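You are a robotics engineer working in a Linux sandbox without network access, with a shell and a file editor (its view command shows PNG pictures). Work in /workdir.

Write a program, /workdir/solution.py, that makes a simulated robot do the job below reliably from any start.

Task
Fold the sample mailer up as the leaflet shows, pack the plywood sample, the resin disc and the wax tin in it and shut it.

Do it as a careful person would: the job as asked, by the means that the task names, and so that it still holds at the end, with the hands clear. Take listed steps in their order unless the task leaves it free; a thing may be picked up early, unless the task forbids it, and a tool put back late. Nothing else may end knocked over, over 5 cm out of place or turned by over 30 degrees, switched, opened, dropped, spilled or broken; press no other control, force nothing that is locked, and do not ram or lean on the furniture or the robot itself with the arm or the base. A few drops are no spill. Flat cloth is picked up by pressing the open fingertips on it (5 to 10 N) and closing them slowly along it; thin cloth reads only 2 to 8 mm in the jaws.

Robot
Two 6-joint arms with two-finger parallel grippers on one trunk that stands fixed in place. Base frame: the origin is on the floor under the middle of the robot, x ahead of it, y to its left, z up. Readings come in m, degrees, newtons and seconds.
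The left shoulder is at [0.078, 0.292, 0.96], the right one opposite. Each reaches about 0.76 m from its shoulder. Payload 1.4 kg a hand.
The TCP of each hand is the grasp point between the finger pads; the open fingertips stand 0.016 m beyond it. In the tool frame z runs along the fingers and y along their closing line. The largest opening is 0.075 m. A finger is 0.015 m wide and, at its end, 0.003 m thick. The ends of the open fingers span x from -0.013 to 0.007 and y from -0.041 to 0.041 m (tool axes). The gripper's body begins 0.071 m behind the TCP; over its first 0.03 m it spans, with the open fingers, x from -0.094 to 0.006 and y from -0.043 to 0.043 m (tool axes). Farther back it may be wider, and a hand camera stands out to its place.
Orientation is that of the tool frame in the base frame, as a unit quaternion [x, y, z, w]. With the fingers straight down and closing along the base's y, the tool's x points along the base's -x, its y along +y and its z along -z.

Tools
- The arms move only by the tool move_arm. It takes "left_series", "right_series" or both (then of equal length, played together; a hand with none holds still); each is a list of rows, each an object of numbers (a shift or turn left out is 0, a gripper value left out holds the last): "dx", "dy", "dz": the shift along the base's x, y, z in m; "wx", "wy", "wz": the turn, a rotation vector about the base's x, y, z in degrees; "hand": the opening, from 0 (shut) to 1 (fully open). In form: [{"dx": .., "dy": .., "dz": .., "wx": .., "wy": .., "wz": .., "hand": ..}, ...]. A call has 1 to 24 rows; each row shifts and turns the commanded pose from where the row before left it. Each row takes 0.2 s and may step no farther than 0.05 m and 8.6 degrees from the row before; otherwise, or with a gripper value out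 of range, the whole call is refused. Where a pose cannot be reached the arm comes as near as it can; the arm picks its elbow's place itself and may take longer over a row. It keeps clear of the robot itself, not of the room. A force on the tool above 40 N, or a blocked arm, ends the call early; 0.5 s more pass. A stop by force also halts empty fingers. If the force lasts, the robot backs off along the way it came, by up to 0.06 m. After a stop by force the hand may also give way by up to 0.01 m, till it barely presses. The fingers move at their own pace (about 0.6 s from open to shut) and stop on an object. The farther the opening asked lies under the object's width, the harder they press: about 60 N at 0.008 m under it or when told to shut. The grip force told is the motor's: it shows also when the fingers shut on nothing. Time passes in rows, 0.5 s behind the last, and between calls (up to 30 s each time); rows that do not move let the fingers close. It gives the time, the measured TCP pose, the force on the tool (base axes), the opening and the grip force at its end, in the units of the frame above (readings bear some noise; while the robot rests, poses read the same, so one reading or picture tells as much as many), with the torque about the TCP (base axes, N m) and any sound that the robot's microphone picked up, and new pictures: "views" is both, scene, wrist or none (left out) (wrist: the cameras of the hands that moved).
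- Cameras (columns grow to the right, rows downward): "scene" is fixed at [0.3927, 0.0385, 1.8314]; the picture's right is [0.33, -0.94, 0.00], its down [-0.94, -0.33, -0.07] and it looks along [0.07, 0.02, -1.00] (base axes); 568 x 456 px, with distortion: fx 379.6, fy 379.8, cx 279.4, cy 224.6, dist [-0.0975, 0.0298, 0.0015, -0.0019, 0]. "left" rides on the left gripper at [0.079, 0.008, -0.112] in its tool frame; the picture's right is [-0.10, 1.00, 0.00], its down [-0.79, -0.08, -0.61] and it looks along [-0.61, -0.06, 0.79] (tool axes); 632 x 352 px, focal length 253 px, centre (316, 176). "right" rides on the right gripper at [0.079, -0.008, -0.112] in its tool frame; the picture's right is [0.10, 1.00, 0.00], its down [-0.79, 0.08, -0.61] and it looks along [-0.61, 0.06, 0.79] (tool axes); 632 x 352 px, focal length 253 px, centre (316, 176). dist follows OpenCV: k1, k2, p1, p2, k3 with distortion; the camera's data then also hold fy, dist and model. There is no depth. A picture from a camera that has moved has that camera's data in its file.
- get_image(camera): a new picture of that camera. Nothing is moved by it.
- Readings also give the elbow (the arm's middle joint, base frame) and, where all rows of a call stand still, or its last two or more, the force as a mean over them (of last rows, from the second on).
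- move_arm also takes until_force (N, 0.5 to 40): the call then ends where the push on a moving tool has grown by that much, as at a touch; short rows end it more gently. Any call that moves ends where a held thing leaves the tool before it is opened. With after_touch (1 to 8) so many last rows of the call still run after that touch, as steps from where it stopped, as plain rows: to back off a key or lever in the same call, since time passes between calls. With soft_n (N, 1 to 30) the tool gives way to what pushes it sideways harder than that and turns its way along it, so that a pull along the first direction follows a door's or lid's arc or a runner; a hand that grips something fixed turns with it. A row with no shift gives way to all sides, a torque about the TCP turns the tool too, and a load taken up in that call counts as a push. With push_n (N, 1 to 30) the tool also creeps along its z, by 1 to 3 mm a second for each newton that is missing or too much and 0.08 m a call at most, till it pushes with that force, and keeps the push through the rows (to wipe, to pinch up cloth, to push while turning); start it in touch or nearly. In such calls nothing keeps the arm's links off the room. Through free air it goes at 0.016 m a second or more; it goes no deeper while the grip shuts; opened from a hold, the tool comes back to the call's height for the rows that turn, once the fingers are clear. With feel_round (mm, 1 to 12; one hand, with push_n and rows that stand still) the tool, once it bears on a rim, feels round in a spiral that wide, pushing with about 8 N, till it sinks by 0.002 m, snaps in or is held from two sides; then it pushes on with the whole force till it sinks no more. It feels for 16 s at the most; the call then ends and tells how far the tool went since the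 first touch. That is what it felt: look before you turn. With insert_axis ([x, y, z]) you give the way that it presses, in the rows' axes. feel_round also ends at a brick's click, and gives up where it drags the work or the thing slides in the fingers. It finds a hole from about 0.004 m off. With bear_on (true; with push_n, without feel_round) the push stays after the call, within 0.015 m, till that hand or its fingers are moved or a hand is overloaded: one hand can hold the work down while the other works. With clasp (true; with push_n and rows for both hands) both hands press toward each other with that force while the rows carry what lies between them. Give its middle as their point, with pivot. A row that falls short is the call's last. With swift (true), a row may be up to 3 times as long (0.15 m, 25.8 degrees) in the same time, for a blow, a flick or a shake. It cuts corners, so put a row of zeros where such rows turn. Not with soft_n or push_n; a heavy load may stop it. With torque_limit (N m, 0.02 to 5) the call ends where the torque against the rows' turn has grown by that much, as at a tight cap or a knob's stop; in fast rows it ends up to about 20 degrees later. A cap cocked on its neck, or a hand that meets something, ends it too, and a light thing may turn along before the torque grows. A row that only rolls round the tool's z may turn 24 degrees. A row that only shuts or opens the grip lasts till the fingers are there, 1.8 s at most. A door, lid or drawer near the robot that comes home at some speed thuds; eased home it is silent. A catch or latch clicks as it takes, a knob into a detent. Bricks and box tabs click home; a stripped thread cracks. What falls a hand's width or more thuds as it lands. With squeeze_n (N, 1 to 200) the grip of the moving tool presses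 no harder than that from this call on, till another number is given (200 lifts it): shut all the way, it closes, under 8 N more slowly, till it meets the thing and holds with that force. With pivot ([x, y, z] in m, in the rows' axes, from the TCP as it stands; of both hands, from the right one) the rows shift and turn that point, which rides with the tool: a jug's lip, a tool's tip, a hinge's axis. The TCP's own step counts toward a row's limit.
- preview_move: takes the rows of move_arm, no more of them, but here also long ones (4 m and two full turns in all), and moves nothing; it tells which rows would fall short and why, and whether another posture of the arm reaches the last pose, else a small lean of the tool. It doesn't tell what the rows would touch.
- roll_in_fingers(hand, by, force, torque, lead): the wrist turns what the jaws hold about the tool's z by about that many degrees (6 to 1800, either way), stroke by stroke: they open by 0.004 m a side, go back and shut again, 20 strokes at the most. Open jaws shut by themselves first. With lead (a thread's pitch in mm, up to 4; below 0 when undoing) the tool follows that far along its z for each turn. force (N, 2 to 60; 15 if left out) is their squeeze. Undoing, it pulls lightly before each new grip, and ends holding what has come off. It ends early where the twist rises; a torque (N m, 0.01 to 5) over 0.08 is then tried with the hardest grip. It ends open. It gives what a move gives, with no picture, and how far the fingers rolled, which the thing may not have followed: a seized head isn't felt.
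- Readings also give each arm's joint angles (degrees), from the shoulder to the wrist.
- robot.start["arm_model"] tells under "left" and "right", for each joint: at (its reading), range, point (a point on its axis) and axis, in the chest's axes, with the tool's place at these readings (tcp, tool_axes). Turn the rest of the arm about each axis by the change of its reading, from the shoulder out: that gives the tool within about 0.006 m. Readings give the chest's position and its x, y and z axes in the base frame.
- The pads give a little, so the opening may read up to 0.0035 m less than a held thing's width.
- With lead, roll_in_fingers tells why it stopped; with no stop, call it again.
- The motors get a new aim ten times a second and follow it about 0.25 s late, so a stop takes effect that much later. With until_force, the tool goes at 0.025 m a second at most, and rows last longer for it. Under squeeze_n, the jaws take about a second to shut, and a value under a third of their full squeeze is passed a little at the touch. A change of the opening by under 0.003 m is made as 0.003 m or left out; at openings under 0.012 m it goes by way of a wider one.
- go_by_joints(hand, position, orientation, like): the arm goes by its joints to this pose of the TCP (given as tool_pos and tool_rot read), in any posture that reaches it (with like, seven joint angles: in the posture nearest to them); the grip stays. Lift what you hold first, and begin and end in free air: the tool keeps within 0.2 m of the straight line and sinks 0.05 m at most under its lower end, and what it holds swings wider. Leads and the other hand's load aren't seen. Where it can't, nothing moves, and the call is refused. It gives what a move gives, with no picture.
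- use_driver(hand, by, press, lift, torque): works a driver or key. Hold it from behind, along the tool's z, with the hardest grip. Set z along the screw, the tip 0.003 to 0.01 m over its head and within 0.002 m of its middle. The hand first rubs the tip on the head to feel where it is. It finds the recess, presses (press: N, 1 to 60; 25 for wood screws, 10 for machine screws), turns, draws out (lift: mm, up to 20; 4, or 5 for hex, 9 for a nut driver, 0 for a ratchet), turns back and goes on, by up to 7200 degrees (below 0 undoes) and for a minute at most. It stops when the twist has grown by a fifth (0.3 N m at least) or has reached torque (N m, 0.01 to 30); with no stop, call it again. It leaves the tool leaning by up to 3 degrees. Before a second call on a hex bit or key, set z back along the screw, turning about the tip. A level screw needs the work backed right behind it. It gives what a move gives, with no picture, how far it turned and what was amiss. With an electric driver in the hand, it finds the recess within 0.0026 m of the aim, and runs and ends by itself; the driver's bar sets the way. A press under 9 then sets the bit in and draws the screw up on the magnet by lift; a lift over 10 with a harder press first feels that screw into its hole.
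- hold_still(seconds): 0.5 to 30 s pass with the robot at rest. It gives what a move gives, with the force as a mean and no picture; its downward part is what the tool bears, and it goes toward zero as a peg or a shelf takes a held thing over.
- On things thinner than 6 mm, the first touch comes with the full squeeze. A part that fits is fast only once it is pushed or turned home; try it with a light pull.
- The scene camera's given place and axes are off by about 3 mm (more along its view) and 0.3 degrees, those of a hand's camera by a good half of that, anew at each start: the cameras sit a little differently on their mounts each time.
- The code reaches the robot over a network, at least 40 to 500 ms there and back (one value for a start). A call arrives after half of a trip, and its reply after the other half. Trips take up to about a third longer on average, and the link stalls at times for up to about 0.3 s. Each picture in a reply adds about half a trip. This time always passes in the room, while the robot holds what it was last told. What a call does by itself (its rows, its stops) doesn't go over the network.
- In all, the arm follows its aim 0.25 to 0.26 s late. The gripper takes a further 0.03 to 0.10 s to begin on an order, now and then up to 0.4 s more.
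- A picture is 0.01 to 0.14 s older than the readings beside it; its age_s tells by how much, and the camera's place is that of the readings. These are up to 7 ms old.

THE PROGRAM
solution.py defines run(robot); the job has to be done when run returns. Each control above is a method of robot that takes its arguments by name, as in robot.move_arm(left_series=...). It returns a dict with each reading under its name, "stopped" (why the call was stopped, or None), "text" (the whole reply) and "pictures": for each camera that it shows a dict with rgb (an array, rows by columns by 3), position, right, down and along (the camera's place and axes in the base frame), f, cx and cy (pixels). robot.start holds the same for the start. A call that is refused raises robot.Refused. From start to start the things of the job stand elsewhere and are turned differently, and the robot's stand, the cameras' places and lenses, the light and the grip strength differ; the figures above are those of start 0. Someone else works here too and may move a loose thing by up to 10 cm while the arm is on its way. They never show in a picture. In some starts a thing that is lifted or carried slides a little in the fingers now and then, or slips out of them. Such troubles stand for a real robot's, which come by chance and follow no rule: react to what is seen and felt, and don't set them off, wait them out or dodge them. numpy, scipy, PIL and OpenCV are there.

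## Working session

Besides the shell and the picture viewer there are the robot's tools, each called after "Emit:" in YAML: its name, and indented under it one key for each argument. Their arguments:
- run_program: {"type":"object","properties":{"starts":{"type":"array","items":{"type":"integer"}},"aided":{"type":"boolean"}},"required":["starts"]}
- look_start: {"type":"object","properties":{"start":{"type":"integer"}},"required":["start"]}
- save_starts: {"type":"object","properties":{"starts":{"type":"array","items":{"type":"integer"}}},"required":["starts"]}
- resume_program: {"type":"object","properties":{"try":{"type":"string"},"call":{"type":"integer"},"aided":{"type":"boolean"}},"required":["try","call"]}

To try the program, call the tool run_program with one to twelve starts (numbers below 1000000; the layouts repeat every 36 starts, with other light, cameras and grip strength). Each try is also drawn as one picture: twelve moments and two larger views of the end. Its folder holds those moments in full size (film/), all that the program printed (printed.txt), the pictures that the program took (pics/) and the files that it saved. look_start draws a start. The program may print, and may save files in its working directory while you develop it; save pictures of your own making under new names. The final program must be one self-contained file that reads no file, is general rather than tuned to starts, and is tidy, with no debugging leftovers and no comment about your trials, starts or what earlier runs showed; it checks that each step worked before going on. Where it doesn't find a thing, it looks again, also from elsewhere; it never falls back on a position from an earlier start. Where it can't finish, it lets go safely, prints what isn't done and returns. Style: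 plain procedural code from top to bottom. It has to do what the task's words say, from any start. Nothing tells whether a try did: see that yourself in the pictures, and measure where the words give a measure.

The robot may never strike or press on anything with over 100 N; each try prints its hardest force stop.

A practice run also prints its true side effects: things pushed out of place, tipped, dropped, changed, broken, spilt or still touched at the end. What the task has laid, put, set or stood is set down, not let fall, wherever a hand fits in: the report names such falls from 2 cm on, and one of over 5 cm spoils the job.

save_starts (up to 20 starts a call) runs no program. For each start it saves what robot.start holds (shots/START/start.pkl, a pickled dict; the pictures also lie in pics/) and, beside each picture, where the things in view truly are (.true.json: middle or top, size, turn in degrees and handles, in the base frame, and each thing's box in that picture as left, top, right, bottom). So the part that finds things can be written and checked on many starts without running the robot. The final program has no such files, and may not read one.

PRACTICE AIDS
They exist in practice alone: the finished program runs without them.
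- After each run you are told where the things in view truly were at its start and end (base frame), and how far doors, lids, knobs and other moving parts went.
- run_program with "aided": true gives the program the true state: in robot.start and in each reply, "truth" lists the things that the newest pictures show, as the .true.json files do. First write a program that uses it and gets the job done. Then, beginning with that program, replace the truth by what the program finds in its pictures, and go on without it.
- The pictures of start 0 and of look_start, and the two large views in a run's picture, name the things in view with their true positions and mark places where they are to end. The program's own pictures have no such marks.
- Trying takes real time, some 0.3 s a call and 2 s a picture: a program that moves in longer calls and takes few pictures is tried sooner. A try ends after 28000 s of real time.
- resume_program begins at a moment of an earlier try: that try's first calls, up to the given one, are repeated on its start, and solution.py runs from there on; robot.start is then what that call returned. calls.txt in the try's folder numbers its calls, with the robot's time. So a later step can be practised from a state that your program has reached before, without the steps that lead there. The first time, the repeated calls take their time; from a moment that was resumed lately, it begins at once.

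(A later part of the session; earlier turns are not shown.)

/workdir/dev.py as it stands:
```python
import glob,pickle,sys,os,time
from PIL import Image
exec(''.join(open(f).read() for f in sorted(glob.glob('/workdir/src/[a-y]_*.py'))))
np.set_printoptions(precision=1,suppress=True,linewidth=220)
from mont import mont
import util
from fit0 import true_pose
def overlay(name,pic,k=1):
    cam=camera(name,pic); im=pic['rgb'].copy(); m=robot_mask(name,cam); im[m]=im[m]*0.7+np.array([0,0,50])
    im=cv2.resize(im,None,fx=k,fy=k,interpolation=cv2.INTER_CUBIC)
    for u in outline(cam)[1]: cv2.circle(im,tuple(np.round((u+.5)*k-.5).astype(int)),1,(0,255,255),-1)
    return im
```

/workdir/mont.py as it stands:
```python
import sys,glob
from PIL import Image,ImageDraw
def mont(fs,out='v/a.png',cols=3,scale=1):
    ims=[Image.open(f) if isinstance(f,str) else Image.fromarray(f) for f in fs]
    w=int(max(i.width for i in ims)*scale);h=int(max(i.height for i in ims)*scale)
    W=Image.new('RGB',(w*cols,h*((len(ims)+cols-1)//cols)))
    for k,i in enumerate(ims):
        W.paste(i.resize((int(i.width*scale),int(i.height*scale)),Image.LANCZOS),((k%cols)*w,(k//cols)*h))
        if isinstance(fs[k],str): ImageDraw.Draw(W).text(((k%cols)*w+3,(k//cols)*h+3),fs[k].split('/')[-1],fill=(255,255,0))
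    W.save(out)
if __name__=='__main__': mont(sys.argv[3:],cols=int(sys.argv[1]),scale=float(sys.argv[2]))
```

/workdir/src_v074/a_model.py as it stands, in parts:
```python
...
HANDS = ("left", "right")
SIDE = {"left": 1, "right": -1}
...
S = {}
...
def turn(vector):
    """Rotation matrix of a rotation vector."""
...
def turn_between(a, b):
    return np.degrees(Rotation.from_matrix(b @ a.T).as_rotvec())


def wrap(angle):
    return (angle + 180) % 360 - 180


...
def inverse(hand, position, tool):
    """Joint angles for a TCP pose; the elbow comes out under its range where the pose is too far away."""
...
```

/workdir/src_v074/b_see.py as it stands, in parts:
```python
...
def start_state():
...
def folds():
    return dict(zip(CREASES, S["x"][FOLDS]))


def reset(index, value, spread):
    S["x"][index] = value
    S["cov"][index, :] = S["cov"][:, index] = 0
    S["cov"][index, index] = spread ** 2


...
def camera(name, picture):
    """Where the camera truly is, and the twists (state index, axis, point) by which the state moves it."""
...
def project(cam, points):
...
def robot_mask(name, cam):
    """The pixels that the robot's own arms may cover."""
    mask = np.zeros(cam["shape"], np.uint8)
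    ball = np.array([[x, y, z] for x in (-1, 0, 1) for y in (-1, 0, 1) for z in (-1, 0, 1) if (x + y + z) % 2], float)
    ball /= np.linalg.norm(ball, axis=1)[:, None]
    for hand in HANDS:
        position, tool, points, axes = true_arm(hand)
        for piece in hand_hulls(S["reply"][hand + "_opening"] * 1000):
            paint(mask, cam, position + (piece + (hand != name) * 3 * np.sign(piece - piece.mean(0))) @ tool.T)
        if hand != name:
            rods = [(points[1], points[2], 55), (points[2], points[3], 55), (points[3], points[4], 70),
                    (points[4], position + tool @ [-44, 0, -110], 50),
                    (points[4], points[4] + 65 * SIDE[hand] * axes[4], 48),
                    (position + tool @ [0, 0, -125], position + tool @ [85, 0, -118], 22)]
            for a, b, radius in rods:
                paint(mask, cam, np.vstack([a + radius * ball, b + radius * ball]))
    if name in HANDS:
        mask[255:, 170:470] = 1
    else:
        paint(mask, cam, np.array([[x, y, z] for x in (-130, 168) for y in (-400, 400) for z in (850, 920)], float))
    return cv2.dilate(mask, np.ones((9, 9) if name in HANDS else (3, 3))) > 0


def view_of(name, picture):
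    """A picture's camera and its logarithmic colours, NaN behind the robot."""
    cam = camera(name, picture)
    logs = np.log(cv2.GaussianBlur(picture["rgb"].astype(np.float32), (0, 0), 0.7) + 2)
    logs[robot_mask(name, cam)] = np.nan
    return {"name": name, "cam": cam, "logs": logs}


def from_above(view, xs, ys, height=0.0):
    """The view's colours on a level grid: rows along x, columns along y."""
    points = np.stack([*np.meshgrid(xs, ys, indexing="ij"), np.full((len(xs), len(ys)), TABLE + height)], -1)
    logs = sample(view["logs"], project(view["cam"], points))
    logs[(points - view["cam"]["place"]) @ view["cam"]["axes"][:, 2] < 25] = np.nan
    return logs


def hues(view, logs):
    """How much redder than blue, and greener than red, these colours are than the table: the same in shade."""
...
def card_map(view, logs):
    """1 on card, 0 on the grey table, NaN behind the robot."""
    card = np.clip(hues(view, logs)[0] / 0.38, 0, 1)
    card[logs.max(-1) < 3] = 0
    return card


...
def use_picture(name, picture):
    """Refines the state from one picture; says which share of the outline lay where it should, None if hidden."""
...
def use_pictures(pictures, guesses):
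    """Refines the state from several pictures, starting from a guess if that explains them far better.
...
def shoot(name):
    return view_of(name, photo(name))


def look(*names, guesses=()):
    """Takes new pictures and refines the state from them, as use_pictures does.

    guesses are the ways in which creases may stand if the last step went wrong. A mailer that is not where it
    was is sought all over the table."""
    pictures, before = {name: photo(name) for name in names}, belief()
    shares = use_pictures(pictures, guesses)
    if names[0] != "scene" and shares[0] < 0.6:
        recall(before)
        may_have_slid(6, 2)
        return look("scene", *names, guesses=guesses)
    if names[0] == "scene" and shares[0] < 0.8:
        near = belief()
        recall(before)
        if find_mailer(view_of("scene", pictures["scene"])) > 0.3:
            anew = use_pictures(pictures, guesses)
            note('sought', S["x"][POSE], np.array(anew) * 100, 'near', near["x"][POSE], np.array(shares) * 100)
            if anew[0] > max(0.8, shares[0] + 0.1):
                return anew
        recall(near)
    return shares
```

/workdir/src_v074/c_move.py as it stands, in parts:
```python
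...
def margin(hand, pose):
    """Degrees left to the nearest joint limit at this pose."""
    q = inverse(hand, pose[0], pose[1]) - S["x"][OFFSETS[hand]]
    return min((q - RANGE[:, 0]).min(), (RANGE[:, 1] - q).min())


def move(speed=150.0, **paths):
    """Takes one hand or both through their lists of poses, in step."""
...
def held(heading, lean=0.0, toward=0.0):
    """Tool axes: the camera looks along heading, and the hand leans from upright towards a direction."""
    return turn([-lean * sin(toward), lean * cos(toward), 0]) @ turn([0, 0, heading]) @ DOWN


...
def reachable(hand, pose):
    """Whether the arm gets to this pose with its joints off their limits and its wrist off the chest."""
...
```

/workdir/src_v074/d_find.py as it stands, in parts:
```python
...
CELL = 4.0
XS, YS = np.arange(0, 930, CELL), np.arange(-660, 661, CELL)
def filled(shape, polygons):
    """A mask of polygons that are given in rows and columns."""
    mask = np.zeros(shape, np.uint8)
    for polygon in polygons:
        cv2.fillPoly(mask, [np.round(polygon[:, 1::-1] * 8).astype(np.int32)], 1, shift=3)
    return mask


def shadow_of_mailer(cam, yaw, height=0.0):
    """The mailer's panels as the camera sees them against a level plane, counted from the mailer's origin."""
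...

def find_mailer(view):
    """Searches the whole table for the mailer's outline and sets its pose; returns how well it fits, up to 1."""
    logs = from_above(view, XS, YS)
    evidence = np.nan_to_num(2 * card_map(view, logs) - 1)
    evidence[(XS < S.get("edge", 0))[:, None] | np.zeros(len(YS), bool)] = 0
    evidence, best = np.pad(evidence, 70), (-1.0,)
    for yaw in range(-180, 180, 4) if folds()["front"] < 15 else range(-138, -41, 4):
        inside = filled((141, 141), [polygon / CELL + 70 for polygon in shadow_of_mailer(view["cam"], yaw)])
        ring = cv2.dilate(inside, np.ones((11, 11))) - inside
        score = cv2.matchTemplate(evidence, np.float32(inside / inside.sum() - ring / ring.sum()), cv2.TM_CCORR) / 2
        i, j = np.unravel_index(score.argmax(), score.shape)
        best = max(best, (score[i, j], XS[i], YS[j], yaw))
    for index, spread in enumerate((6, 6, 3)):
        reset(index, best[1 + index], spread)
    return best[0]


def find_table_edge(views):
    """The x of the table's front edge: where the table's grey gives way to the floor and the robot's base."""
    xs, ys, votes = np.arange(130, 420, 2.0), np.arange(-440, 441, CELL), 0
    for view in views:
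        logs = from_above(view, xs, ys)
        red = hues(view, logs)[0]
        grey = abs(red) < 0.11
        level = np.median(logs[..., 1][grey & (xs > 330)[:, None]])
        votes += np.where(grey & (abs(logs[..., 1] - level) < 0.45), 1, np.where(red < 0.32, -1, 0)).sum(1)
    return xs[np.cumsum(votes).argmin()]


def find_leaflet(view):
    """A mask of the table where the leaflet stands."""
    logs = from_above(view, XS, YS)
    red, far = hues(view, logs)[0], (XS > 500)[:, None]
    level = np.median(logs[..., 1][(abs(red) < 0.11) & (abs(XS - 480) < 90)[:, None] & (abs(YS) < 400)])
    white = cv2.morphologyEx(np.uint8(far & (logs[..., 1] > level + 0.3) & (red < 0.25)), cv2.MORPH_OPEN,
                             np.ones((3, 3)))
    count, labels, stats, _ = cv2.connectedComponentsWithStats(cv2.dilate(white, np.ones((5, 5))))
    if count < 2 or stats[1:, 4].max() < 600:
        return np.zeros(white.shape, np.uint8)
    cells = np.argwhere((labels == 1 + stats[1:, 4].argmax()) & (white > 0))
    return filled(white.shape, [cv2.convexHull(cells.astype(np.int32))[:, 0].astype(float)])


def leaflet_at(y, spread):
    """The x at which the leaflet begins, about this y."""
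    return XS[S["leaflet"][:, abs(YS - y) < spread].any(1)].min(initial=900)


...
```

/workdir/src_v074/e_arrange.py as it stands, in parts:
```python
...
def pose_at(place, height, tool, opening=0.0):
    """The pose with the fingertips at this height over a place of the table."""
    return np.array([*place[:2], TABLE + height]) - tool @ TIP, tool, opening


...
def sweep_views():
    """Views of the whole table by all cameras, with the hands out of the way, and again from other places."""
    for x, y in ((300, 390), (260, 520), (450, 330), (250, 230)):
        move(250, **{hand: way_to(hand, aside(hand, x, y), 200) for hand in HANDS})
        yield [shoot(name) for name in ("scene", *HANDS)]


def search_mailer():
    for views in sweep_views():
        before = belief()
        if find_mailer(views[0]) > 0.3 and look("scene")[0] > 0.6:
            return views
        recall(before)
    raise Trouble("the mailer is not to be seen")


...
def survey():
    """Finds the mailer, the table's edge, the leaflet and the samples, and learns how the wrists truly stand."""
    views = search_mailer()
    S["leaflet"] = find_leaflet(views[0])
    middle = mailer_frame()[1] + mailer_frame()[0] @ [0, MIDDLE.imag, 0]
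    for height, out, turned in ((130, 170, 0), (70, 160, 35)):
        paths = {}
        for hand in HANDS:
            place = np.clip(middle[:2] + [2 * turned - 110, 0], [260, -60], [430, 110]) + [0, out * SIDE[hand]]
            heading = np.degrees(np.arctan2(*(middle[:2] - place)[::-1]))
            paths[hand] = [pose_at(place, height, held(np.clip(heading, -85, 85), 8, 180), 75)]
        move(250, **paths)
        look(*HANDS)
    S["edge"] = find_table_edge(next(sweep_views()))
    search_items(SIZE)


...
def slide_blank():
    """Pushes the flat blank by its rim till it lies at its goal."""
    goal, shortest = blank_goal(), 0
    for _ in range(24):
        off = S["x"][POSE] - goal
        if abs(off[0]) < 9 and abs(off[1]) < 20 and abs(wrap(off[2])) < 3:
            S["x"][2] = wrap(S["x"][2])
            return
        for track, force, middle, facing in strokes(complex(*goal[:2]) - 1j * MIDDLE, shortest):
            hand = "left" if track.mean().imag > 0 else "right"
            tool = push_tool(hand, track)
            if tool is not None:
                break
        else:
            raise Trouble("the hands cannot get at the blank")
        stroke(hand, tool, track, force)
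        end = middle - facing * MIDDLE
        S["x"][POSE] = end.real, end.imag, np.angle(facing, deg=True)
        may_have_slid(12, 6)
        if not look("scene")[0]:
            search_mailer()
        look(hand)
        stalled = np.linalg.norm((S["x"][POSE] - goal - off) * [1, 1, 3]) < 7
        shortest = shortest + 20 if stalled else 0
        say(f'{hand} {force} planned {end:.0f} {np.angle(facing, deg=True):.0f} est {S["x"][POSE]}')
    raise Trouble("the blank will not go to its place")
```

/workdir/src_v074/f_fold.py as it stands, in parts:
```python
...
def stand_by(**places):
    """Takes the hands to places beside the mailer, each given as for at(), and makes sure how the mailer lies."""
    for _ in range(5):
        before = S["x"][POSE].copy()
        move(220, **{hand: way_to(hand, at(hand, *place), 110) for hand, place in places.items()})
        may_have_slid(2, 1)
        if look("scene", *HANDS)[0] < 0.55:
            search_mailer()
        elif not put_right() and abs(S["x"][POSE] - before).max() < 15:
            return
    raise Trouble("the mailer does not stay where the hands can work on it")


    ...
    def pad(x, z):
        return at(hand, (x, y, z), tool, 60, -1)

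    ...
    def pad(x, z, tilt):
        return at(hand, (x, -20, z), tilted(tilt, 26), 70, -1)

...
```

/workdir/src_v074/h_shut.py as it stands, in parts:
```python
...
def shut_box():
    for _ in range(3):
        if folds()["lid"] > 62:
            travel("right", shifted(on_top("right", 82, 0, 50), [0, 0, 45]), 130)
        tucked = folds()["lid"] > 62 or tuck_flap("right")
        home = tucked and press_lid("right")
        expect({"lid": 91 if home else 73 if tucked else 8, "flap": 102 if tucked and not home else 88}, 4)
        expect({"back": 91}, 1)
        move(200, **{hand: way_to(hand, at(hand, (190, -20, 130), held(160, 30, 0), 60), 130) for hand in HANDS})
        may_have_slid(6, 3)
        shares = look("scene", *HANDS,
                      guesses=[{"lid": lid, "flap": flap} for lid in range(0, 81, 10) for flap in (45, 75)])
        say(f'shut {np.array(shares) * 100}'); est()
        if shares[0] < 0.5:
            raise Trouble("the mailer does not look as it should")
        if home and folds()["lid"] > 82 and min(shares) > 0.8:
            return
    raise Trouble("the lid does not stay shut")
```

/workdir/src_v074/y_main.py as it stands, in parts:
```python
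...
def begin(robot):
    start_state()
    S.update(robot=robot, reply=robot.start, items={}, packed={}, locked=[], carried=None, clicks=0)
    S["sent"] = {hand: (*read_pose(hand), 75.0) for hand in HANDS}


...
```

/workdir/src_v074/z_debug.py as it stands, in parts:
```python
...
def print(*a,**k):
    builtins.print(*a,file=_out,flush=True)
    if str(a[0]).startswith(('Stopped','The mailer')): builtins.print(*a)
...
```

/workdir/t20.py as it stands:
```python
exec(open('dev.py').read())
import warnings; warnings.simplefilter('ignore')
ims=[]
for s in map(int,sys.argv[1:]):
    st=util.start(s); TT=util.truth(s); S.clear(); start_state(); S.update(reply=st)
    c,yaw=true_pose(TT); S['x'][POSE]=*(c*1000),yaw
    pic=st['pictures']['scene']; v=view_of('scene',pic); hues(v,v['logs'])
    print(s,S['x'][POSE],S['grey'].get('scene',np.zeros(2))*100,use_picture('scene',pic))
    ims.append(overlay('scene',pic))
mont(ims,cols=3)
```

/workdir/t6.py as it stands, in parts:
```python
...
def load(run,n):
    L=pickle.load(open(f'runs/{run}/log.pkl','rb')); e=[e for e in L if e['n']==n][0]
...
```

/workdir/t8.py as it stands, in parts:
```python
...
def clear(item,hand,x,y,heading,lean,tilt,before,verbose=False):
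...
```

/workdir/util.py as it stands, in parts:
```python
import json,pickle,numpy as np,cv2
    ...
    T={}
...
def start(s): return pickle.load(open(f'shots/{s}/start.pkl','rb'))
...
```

View /workdir/v/a.png

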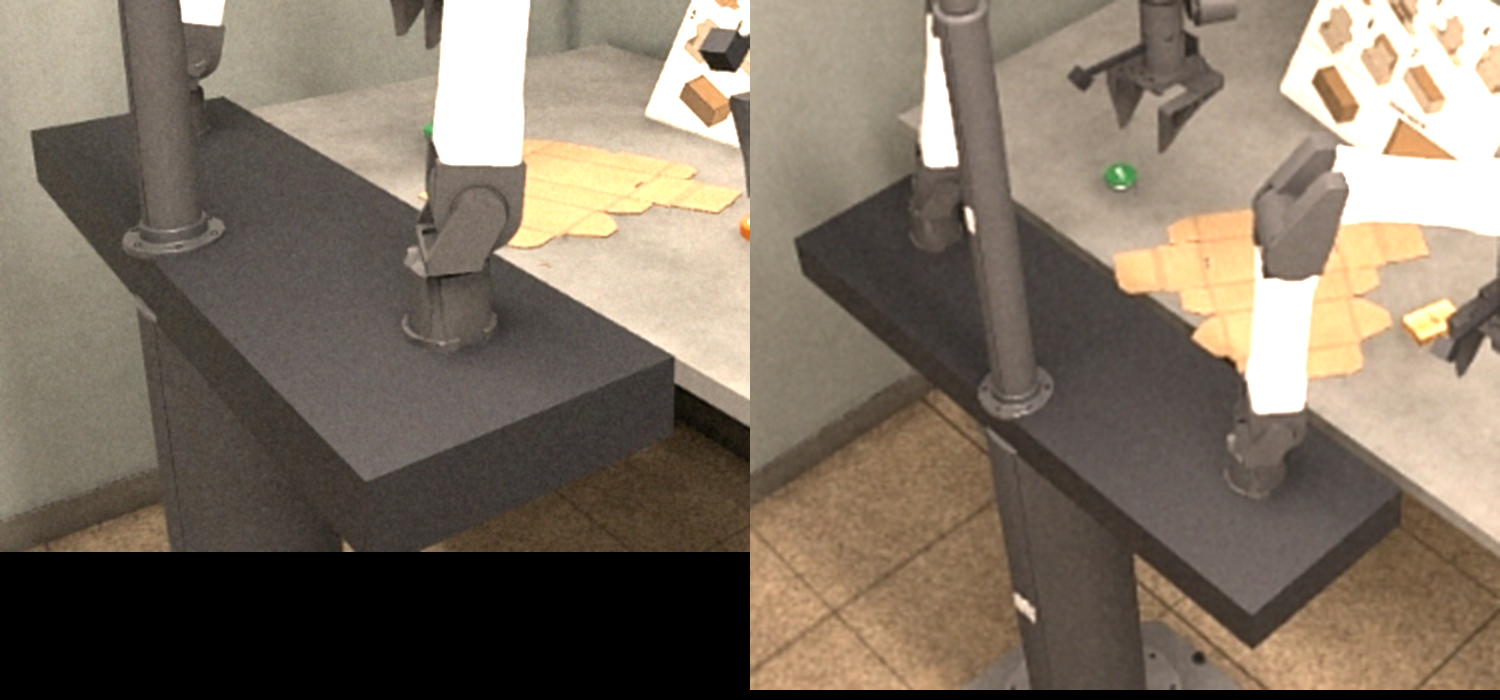

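```bash
cd /workdir && cat > t21.py <<'E'
exec(open('dev.py').read())
import itertools
ims=[]
X,Y,Z=(-65,170),(-430,430),(790,850)
for s in (2069,2096,1010,2013,2014,2031):
    st=util.start(s); S.clear(); start_state(); S.update(reply=st); pic=st['pictures']['scene']; cam=camera('scene',pic)
    im=np.clip(pic['rgb']*2.2,0,255).astype(np.uint8)
    P=np.array(list(itertools.product(X,Y,Z)),float)
    for a in P:
        for b in P:
            if (a!=b).sum()==1:
                pts=np.linspace(a,b,40); pts=pts[(pts-cam['place'])@cam['axes'][:,2]>150]
                for u in project(cam,pts): cv2.circle(im,tuple(np.round(u).astype(int)),1,(0,255,255),-1)
    ims.append(im)
mont(ims,cols=3)
E
python3 t21.py
```

```text
(no output)
```

View /workdir/v/a.png

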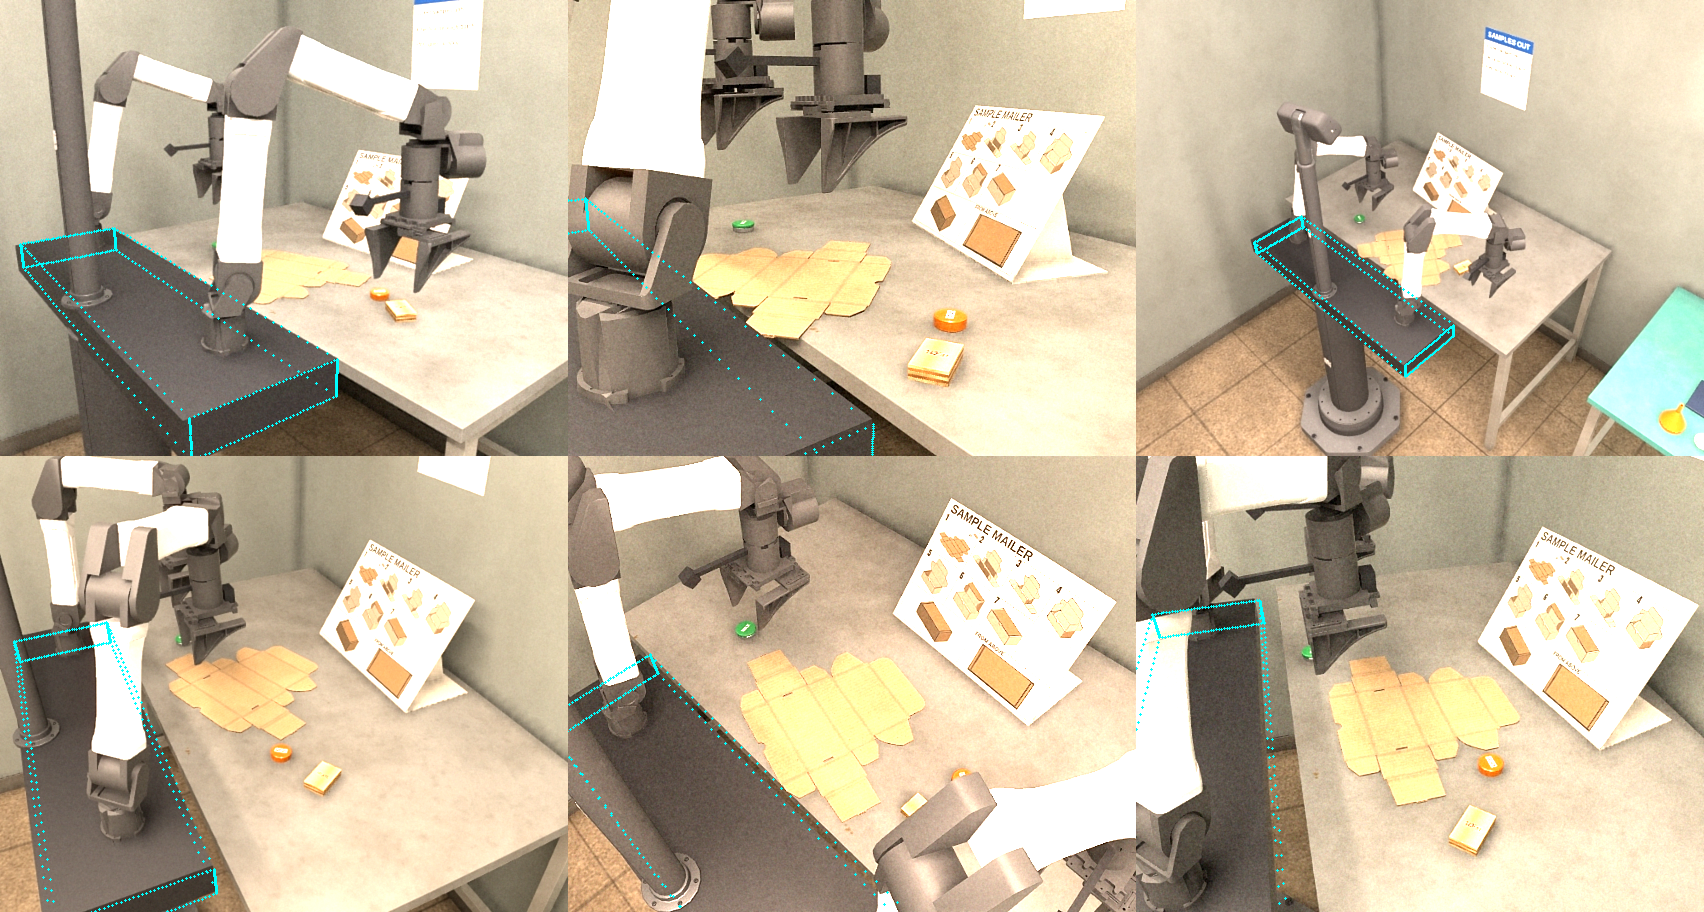

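```bash
cd /workdir && python3 - <<'E'
import re
p='src/b_see.py'; s=open(p).read()
old=s[s.index("            rods = [(points[1], points[2], 55)"):s.index("            for a, b, radius in rods:")]
new='''            knee = points[2] + 0.3 * turn(-39 * axes[2]) @ (points[3] - points[2])
            rods = [(points[0] - [0, 0, 60], points[1], 48), (points[1], points[2], 50), (points[2], knee, 55),
                    (knee, points[3], 45), (points[3], points[4], 70),
                    (points[4], position + tool @ [-44, 0, -110], 50),
                    (points[4], points[4] + 65 * SIDE[hand] * axes[4], 48),
                    (position + tool @ [0, 0, -125], position + tool @ [85, 0, -118], 22)]
'''
s=s.replace(old,new)
s=s.replace("for x in (-130, 168) for y in (-400, 400) for z in (850, 920)]","for x in (-75, 172) for y in (-435, 435) for z in (788, 852)]")
open(p,'w').write(s)
E
sed -i 's/^    ims.append(overlay(.scene.,pic))/    ims.append(overlay("scene",pic))/' t20.py; python3 t20.py 2069 2096 1010 2013 2014 2093; ls -la runs/073_start69/
```

```text
2069 [540.7 166.7 112.6] [21.3 -9.1] 0.9943502824858758
2096 [445.2  68.5  40.2] [ 28.2 -11.4] 0.9877049180327869
1010 [434.   43.  144.6] [ 22.6 -10.4] 1.03125
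2013 [398.7 128.2 -70.4] [ 28.2 -12. ] 1.0293159609120521
2014 [ 334.6  129.3 -105.2] [ 31.5 -14.3] 1.0123076923076924
2093 [472.1 -43.5 -69.5] [ 30.6 -12. ] 0.9943181818181818
total 106856
drwxr-xr-x   4 agent agent      4096 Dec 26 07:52 .
drwxr-xr-x 162 agent agent      4096 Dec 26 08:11 ..
-rw-r--r--   1 agent agent     15896 Jan  1  1970 calls.txt
-rw-r--r--   1 agent agent     23495 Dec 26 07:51 debug.txt
drwxr-xr-x   2 agent agent      4096 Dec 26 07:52 film
-rw-r--r--   1 agent agent   1246663 Jan  1  1970 film.png
-rw-r--r--   1 agent agent 103393460 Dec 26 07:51 log.pkl
-rw-r--r--   1 agent agent   3564668 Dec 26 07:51 moves.pkl
drwxr-xr-x   2 agent agent     12288 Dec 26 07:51 pics
-rw-r--r--   1 agent agent        39 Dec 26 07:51 printed.txt
-rw-r--r--   1 agent agent     99558 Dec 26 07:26 solution.py
-rw-r--r--   1 agent agent    112800 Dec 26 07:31 state_174.pkl
-rw-r--r--   1 agent agent    112714 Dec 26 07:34 state_245.pkl
-rw-r--r--   1 agent agent    112751 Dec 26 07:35 state_286.pkl
-rw-r--r--   1 agent agent    112749 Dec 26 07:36 state_327.pkl
-rw-r--r--   1 agent agent    112740 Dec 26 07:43 state_542.pkl
-rw-r--r--   1 agent agent    112715 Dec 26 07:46 state_631.pkl
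-rw-r--r--   1 agent agent    112669 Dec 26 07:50 state_723.pkl
-rw-r--r--   1 agent agent    112909 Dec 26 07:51 state_753.pkl
-rw-r--r--   1 agent agent    112595 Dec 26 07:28 state_83.pkl
```

View /workdir/v/a.png

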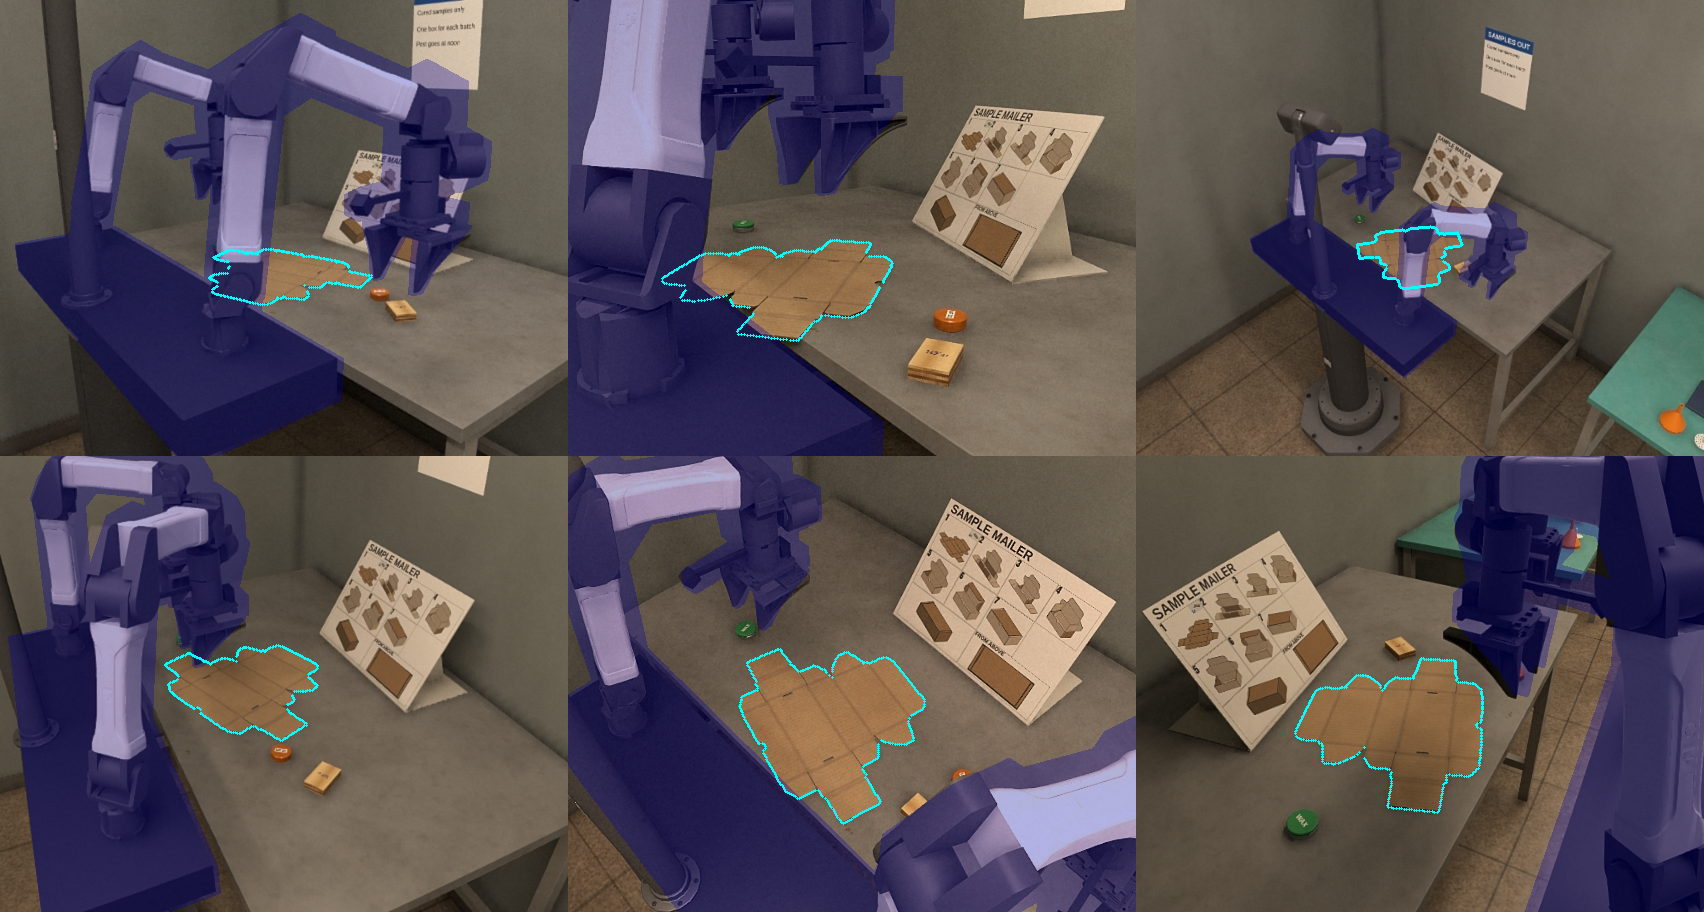

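```bash
cd /workdir && python3 - <<'E'
p='src/d_find.py'; s=open(p).read()
old=s[s.index("def find_mailer(view):"):s.index("def find_table_edge")]
new='''def find_mailer(views):
    """Searches the whole table for the mailer's outline and sets its pose; returns the fit, up to 1 for each view."""
    maps = [np.pad(np.nan_to_num(2 * card_map(view, from_above(view, XS, YS)) - 1) * (XS >= S["edge"])[:, None], 70)
            for view in views]
    best = (-1.0,)
    for yaw in range(-180, 180, 4) if folds()["front"] < 15 else range(-138, -41, 4):
        score = 0
        for view, evidence in zip(views, maps):
            inside = filled((141, 141), [polygon / CELL + 70 for polygon in shadow_of_mailer(view["cam"], yaw)])
            ring = cv2.dilate(inside, np.ones((11, 11))) - inside
            score += cv2.matchTemplate(evidence, np.float32(inside / inside.sum() - ring / ring.sum()), cv2.TM_CCORR)
        i, j = np.unravel_index(score.argmax(), score.shape)
        best = max(best, (score[i, j] / 2, XS[i], YS[j], yaw))
    for index, spread in enumerate((6, 6, 3)):
        reset(index, best[1 + index], spread * len(views))
    return best[0]


'''
s=s.replace(old,new); open(p,'w').write(s)
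p='src/b_see.py'; s=open(p).read()
s=s.replace('find_mailer(view_of("scene", pictures["scene"]))','find_mailer([view_of("scene", pictures["scene"])])'); open(p,'w').write(s)
p='src/y_main.py'; s=open(p).read()
s=s.replace("carried=None, clicks=0)","carried=None, clicks=0, edge=170.0)"); open(p,'w').write(s)
E
cat > t22.py <<'E'
exec(open('dev.py').read())
import warnings; warnings.simplefilter('ignore')
def note(*a): pass
for d in sorted(glob.glob('runs/073_*')+glob.glob('runs/072_*')):
    L=pickle.load(open(d+'/log.pkl','rb'))
    shots=L[:3]; assert all(e.get('shot') for e in shots)
    k=[i for i,e in enumerate(L) if not e.get('shot')][:5]; true=L[k[-1]]['x']
    out=d[5:]
    for blind in (0,1):
        S.clear(); start_state(); S.update(reply=shots[0]['reply'],edge=170.0)
        views=[view_of(e['name'],e['picture']) for e in shots]
        if blind: views[0]['logs'][:]=np.nan
        t=time.time(); sc=find_mailer(views); t=time.time()-t
        err=lambda:np.r_[S['x'][:2]-true[:2],wrap(S['x'][2]-true[2])]
        out+=f' | {sc:.2f} {err()}'
        sh=use_pictures({e['name']:e['picture'] for e in shots[blind:]},())
        out+=f' {np.round(sh,2)*100} {err()}'
        if blind:
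            sh=[]
            for i in k[1:]:
                S['reply']=L[i]['reply']; sh.append(use_picture(L[i]['name'],L[i]['picture']) or 0)
            out+=f' then {np.array(sh)*100} {err()}'
    print(out,f'{t:.1f}s',flush=True)
E
python3 t22.py
```

```text
072_start107 | 1.22 [-9.2 14.4  2.1] [99. 92.] [-2.3  1.5 -0.3] | 0.50 [-25.2  14.4  -1.9] [92.] [-2.3 -1.2 -0.4] then [98.4 81.1 90.4 82.7] [-1.2  1.1  0.3] 0.4s
072_start33 | 1.43 [-12.2   2.4  -1.6] [100. 105. 104.] [-2.1 -0.8 -0.1] | 0.61 [-16.2  -1.6  -1.6] [106. 104.] [-3.2 -1.2 -1.2] then [97.1 95.2 98.1 96.9] [-0.   0.1 -0.1] 0.4s
072_start34 | 1.33 [ 6.  -5.8  0.8] [ 96. 105. 111.] [ 1.5 -0.9 -0.1] | 0.53 [ 2.  -1.8 -3.2] [106. 111.] [-0.1  0.9  0.4] then [110.8  91.2  98.2  85.1] [-3.   4.9  0.1] 0.4s
072_start36 | 1.18 [-10.8   4.1  -1. ] [ 89. 106.] [-3.5 -1.7  0.1] | 0.53 [-34.8  -7.9  -5. ] [107.] [-25.3 -22.3  -5.4] then [96.4 97.4 93.2 99.1] [ 0.9 -4.1 -0.1] 0.4s
072_start45 | 1.27 [7.2 0.9 3.4] [ 97. 102.  93.] [ 2.3 -1.9  0.2] | 0.48 [11.2 -3.1  3.4] [104.  95.] [5.5 0.1 0.5] then [97.1 98.5 95.5 89.9] [ 0.4 -2.3 -0.4] 0.4s
072_start47 | 1.21 [-7.  -1.9  0.6] [101. 109. 113.] [-2.7 -0.3  0.1] | 0.50 [-7.  -9.9  0.6] [110. 113.] [-2.8  3.5 -1.5] then [74.7 89.  78.9 95.9] [ 1.2 -0.8 -0.4] 0.4s
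072_start48 | 1.21 [ 6.2 -0.2 -2. ] [ 98. 100. 108.] [2.5 0.1 0.1] | 0.46 [-21.8  -8.2   2. ] [100. 106.] [-10.3   2.    2.3] then [98.8 91.3 94.6 99.4] [-2.6  1.3 -0.3] 0.4s
072_start52 | 1.03 [14.8 10.7 -2.4] [103. 109.  99.] [ 0.9  7.3 -0.2] | 0.44 [26.8 18.7 -2.4] [109.  99.] [1.2 7.5 0.2] then [90.8 68.6 82.6 76.5] [-5.6  4.1  0.9] 0.4s
072_start54 | 1.40 [5.3 0.1 1.1] [100. 108. 110.] [4.5 1.3 0.5] | 0.52 [1.3 8.1 1.1] [107. 107.] [14.4  9.1  3. ] then [99.5 98.1 87.8 95.3] [-2.9 -4.6 -0.8] 0.4s
072_start56 | 1.24 [-4.2 -0.1  1. ] [100. 100. 103.] [-7.5 -1.3  0.2] | 0.46 [-24.2  -8.1   1. ] [102. 106.] [-15.7  -0.8   3.3] then [100.6 100.   96.3  96.4] [ 1.1 -1.6 -0.3] 0.4s
072_start57 | 1.15 [ 4.7  6.7 -0.7] [ 97.  88. 103.] [-3.4  1.1 -0.4] | 0.54 [20.7 10.7 -0.7] [ 90. 103.] [1.  3.9 0.7] then [78.2 81.5 80.7 94.4] [-2.   7.5  1.3] 0.4s
072_start89 | 1.20 [ 1.2  3.5 -0.7] [ 98. 100.] [-1.  -1.9 -0.1] | 0.53 [ 1.2 -0.5  3.3] [101.] [3.5 6.1 1. ] then [ 97.7  83.9 101.3  84.3] [-0.7  0.7 -0. ] 0.4s
073_start125 | 1.34 [ 4.4  0.2 -0.3] [99. 99.] [-0.4  0.6  0.1] | 0.53 [4.4 4.2 3.7] [99.] [4.8 9.7 1.9] then [ 98.2  83.  100.   83.6] [-1.2  0.8  0.1] 0.4s
073_start143 | 1.18 [-8.5  6.1  2. ] [ 98.  92. 167.] [-3.8  0.8 -0.4] | 0.49 [-16.5  22.1   2. ] [ 93. 164.] [-2.8  2.3 -0.7] then [99.2 83.6 90.6 82. ] [0.4 5.8 0.3] 0.4s
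073_start69 | 1.38 [-10.1  -4.2  -1.3] [100. 105. 106.] [-3.1 -1.8 -0.1] | 0.57 [-22.1  -0.2  -1.3] [105. 104.] [-3.2  0.1 -0.8] then [101.   95.3 100.  102.9] [0.3 2.4 0.2] 0.4s
073_start76 | 1.26 [-15.7   5.8  -0.9] [100. 102. 100.] [-7.8 -3.4  0.7] | 0.49 [-31.7  17.8   3.1] [108. 104.] [-1.8  0.4 -0.6] then [99.2 98.1 99.3 95.7] [ 2.5 -4.3 -1.9] 0.4s
073_start81 | 1.24 [ 3.   0.6 -0.5] [ 98. 104.] [2.8 2.1 0.3] | 0.45 [11.   0.6  3.5] [105.  95.] [4.7 0.  0.8] then [101.   98.4  98.1  88.8] [-1.1 -2.  -0.2] 0.5s
073_start82 | 1.40 [-10.    6.8  -0.5] [ 99. 105. 161.] [-3.8  0.7 -0.2] | 0.60 [-6.  22.8  3.5] [106. 153.] [3.8 5.8 0.9] then [101.9 104.4  99.3 101.2] [-0.2  3.   0.2] 0.5s
073_start84 | 1.21 [ 3.5 -2.6  1.9] [ 95. 102. 101.] [ 1.5 -4.3  0.1] | 0.47 [-20.5  -6.6   1.9] [104. 101.] [-5.6 -4.   1. ] then [101.8  92.9  92.8  99.3] [-1.8  1.7 -0.4] 0.5s
073_start88 | 0.95 [22.5 11.8 -2.5] [102. 110. 101.] [ 4.4  2.9 -0.3] | 0.44 [30.5 19.8 -2.5] [106. 100.] [5.5 9.1 0.1] then [91.7 72.3 88.9 73.4] [-2.2  6.3  0.7] 0.5s
073_start90 | 1.42 [-1.4  2.2  1. ] [100. 111. 102.] [2.4 0.8 0.4] | 0.55 [6.6 2.2 1. ] [111. 100.] [15.7  7.7  2.9] then [100.   90.5  87.3  88.3] [-0.6 -4.8 -0.7] 0.4s
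073_start91 | 0.79 [ 1.6 -0.8 -2. ] [ 81. 104. 102.] [ 1.8  0.9 -0.3] | 0.49 [ 1.6 -0.8 -2. ] [102. 104.] [ 2.  -2.3 -0.2] then [98.6 70.5 88.3 84.2] [-3.9  0.5  0.1] 0.5s
073_start93 | 1.21 [10.9  8.2 -0.7] [ 96.  87. 100.] [-3.3  2.5 -0.3] | 0.54 [14.9 12.2 -0.7] [ 87. 100.] [-1.3  5.6  0.4] then [75.1 72.  83.2 77.7] [-4.5  6.6  1.5] 0.5s
073_start99 | 1.07 [33.4  7.5  3.7] [100. 101. 101.] [ 6.7 -0.4  0.1] | 0.56 [37.4  3.5  3.7] [101. 102.] [8.9 1.5 0.1] then [83.3 76.6 76.7 74.4] [-1.8  0.3 -0.9] 0.4s
```

```bash
cd /workdir && python3 - <<'E'
p='src/d_find.py'; s=open(p).read()
old=s[s.index("def find_leaflet(view):"):s.index("def leaflet_at")]
new='''def find_leaflet(views):
    """A mask of the table where the leaflet stands: the cells that it covers in all views that show them."""
    covered, bare = np.zeros((2, len(XS), len(YS)), bool)
    for view in views:
        logs = from_above(view, XS, YS)
        red, far = hues(view, logs)[0], (XS > 500)[:, None]
        level = np.median(logs[..., 1][(abs(red) < 0.11) & (abs(XS - 480) < 90)[:, None] & (abs(YS) < 400)])
        white = np.uint8(far & (logs[..., 1] > level + 0.3) & (red < 0.25))
        white = cv2.morphologyEx(white, cv2.MORPH_OPEN, np.ones((3, 3)))
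        count, labels, stats, _ = cv2.connectedComponentsWithStats(cv2.dilate(white, np.ones((5, 5))))
        if count > 1 and stats[1:, 4].max() > 600:
            cells = np.argwhere((labels == 1 + stats[1:, 4].argmax()) & (white > 0))
            board = filled(white.shape, [cv2.convexHull(cells.astype(np.int32))[:, 0].astype(float)])
            covered |= board > 0
            bare |= (cv2.dilate(board, np.ones((5, 5))) == 0) & np.isfinite(red)
    return np.uint8(covered & ~bare)


'''
s=s.replace(old,new); open(p,'w').write(s)
E
cat > t23.py <<'E'
exec(open('dev.py').read())
import warnings; warnings.simplefilter('ignore')
def note(*a): pass
ims=[]
for d in sorted(glob.glob('runs/073_*')+glob.glob('runs/072_*')):
    L=pickle.load(open(d+'/log.pkl','rb'))
    k=[i for i,e in enumerate(L) if not e.get('shot')][:5]; shots=L[k[-1]+1:k[-1]+4]; assert all(e.get('shot') for e in shots)
    S.clear(); start_state(); S.update(reply=shots[0]['reply'],edge=170.0,x=shots[0]['x'].copy())
    views=[view_of(e['name'],e['picture']) for e in shots]
    M=[find_leaflet(v) for v in (views[:1],views,views[1:])]
    out=d[5:]
    for m in M:
        S['leaflet']=m; out+=f' | {[int(leaflet_at(y,s)) for y,s in ((0,110),(-240,60),(240,60))]} {m.sum()}'
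    print(out,flush=True)
    im=np.nan_to_num(np.exp(from_above(views[0],XS,YS))).clip(0,255).astype(np.uint8)
    for m,c in zip(M,((255,0,0),(0,255,0),(0,120,255))): cv2.drawContours(im,cv2.findContours(m,cv2.RETR_EXTERNAL,cv2.CHAIN_APPROX_NONE)[0],-1,c,1)
    ims.append(im[::-1,::-1][:140])
mont(ims,cols=5)
E
python3 t23.py
```

```text
072_start107 | [900, 900, 808] 1914 | [900, 900, 808] 1962 | [836, 900, 808] 2026
072_start33 | [748, 900, 748] 5175 | [748, 900, 744] 4693 | [772, 900, 744] 2397
072_start34 | [668, 660, 696] 7263 | [668, 664, 712] 6022 | [776, 672, 720] 2788
072_start36 | [820, 816, 876] 3101 | [816, 816, 900] 2475 | [816, 816, 900] 1534
072_start45 | [748, 900, 708] 6175 | [748, 900, 708] 5605 | [812, 900, 708] 3639
072_start47 | [644, 900, 648] 8586 | [644, 900, 648] 8028 | [768, 900, 652] 4772
072_start48 | [648, 616, 900] 8779 | [648, 608, 900] 8114 | [772, 608, 900] 4403
072_start52 | [648, 900, 600] 8610 | [648, 900, 608] 6888 | [756, 900, 616] 3270
072_start54 | [664, 900, 688] 7322 | [664, 900, 684] 6387 | [752, 900, 684] 2591
072_start56 | [712, 748, 712] 6252 | [712, 900, 712] 4725 | [768, 900, 712] 2372
072_start57 | [616, 900, 696] 7394 | [616, 900, 716] 6765 | [808, 900, 724] 2314
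072_start89 | [792, 900, 792] 4115 | [792, 900, 792] 3741 | [796, 900, 796] 2159
073_start125 | [792, 900, 796] 3856 | [792, 900, 796] 3664 | [800, 900, 796] 1906
073_start143 | [900, 900, 804] 1957 | [900, 900, 804] 1965 | [840, 900, 808] 1983
073_start69 | [752, 900, 752] 5134 | [752, 900, 748] 4039 | [776, 900, 748] 1637
073_start76 | [704, 900, 676] 6536 | [704, 900, 668] 5002 | [752, 900, 668] 3080
073_start81 | [748, 900, 708] 5811 | [748, 900, 708] 5347 | [804, 900, 712] 3550
073_start82 | [784, 780, 800] 3931 | [784, 776, 800] 3352 | [804, 776, 804] 1790
073_start84 | [644, 612, 900] 8743 | [644, 604, 900] 8170 | [760, 604, 900] 4550
073_start88 | [644, 900, 596] 9077 | [644, 900, 608] 6806 | [764, 900, 616] 3179
073_start90 | [664, 900, 684] 7581 | [664, 900, 680] 6384 | [764, 900, 680] 2505
073_start91 | [740, 900, 656] 2075 | [740, 900, 656] 2692 | [764, 900, 664] 2693
073_start93 | [616, 900, 700] 7382 | [616, 900, 700] 7004 | [780, 900, 708] 2674
073_start99 | [580, 580, 900] 10621 | [580, 580, 900] 9925 | [768, 584, 900] 4179
```

View /workdir/v/a.png

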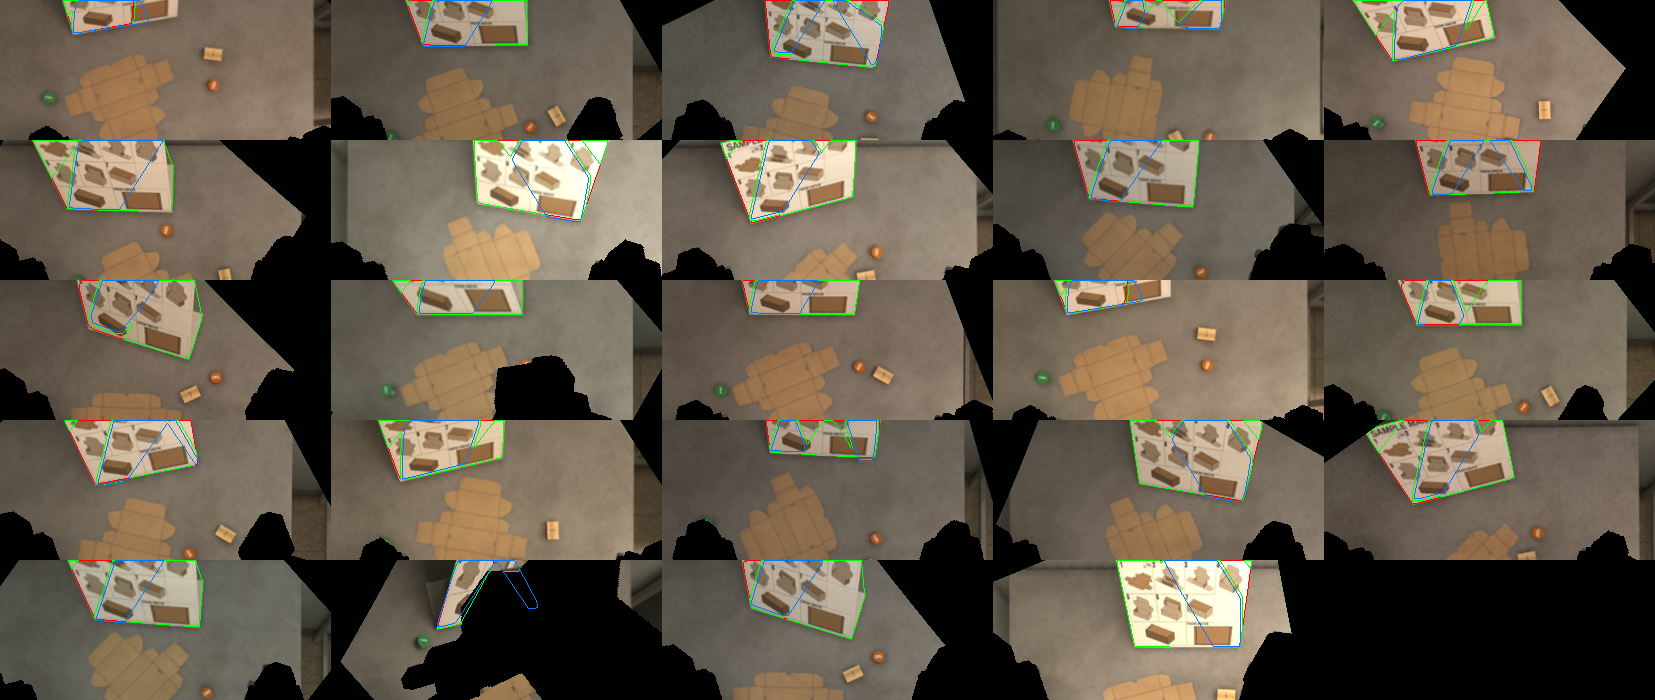

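```bash
cd /workdir && python3 - <<'E'
p='src/d_find.py'; s=open(p).read()
s=s.replace('''    """A mask of the table where the leaflet stands: the cells that it covers in all views that show them."""
    covered, bare = np.zeros((2, len(XS), len(YS)), bool)''','''    """A mask of the table where the leaflet stands: the cells that it covers in most views that show them."""
    votes = np.zeros((len(XS), len(YS)))''')
s=s.replace('''            covered |= board > 0
            bare |= (cv2.dilate(board, np.ones((5, 5))) == 0) & np.isfinite(red)
    return np.uint8(covered & ~bare)''','''            votes += np.where(board, 1, -0.9 * np.isfinite(red))
    return np.uint8(votes > 0)''')
open(p,'w').write(s)

p='src/e_arrange.py'; s=open(p).read()
s=s.replace('''        if find_mailer(views[0]) > 0.3 and look("scene")[0] > 0.6:
            return views
''','''        if find_mailer(views) > 0.3 and agreed(look("scene", *HANDS)):
            return
''')
s=s.replace('''    views = search_mailer()
    S["leaflet"] = find_leaflet(views[0])
''','''    search_mailer()
''')
s=s.replace('''    S["edge"] = find_table_edge(next(sweep_views()))
''','''    move(250, **{hand: [pose_at((380, 260 * SIDE[hand]), 200, held(-15 * SIDE[hand], 28, 180), 75)] for hand in HANDS})
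    ahead, views = [shoot(hand) for hand in HANDS], next(sweep_views())
    S.update(edge=find_table_edge(views), leaflet=find_leaflet([views[0], *ahead]))
''')
s=s.replace('''        if not look("scene")[0]:
            search_mailer()
        look(hand)
''','''        if look("scene")[0]:
            look(hand)
        else:
            search_mailer()
''')
open(p,'w').write(s)

p='src/b_see.py'; s=open(p).read()
s=s.rstrip('\n')+'''


def agreed(shares):
    """Whether the first picture, or else most of them, show the mailer as it is believed to be."""
    return shares[0] > 0.55 or np.median(shares) > 0.8
'''
open(p,'w').write(s)
p='src/f_fold.py'; s=open(p).read()
s=s.replace('if look("scene", *HANDS)[0] < 0.55:','if not agreed(look("scene", *HANDS)):'); open(p,'w').write(s)
p='src/h_shut.py'; s=open(p).read()
s=s.replace('if shares[0] < 0.5:','if not agreed(shares):'); open(p,'w').write(s)
E
cat > t24.py <<'E'
exec(open('dev.py').read())
start_state()
for hand in HANDS:
    p=pose_at((380, 260 * SIDE[hand]), 200, held(-15 * SIDE[hand], 28, 180), 75); print(inverse(hand,*p[:2]),reachable(hand,p),margin(hand,p))
    for x,y,h,ht in ((260,110,60,70),(430,270,-85,70),(430,100,-30,70),(260,100,10,70),(260,270,-85,70)):
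        a=pose_at((x,y*SIDE[hand]),ht,held(h*SIDE[hand],8,180),75)
        print(' ',min(margin(hand,(a[0]+(p[0]-a[0])*t,turn(turn_between(a[1],p[1])*t)@a[1],0)) for t in np.linspace(0,1,9)).round(),end='')
    print()
E
python3 t24.py; grep -n "shares" src/[c-y]*.py
```

```text
[ 10.7  -5.5 117.8  40.1  95.   -5.5] True 47.922293754050486
  21.0  45.0  39.0  48.0  25.0
[ 10.7  -5.5 117.8  40.1  95.   -5.5] True 47.922293754050486
  21.0  45.0  39.0  48.0  25.0
src/e_arrange.py:238:def pushed(middle, facing, shares):
src/e_arrange.py:239:    """The blank's middle and facing after these shares of each push, and the finger's place."""
src/e_arrange.py:240:    spin = np.exp(1j * PUSH_SPIN * PUSH_LENGTH * np.array(shares)[:, None])
src/f_fold.py:8:    shares = look("scene", *names, guesses=[{crease: angle} for angle in range(0, 111, 10)])
src/f_fold.py:10:    if max(shares) < 0.5:
src/h_shut.py:152:        shares = look("scene", *HANDS,
src/h_shut.py:154:        say(f'shut {np.array(shares) * 100}'); est()
src/h_shut.py:155:        if not agreed(shares):
src/h_shut.py:157:        if home and folds()["lid"] > 82 and min(shares) > 0.8:
```

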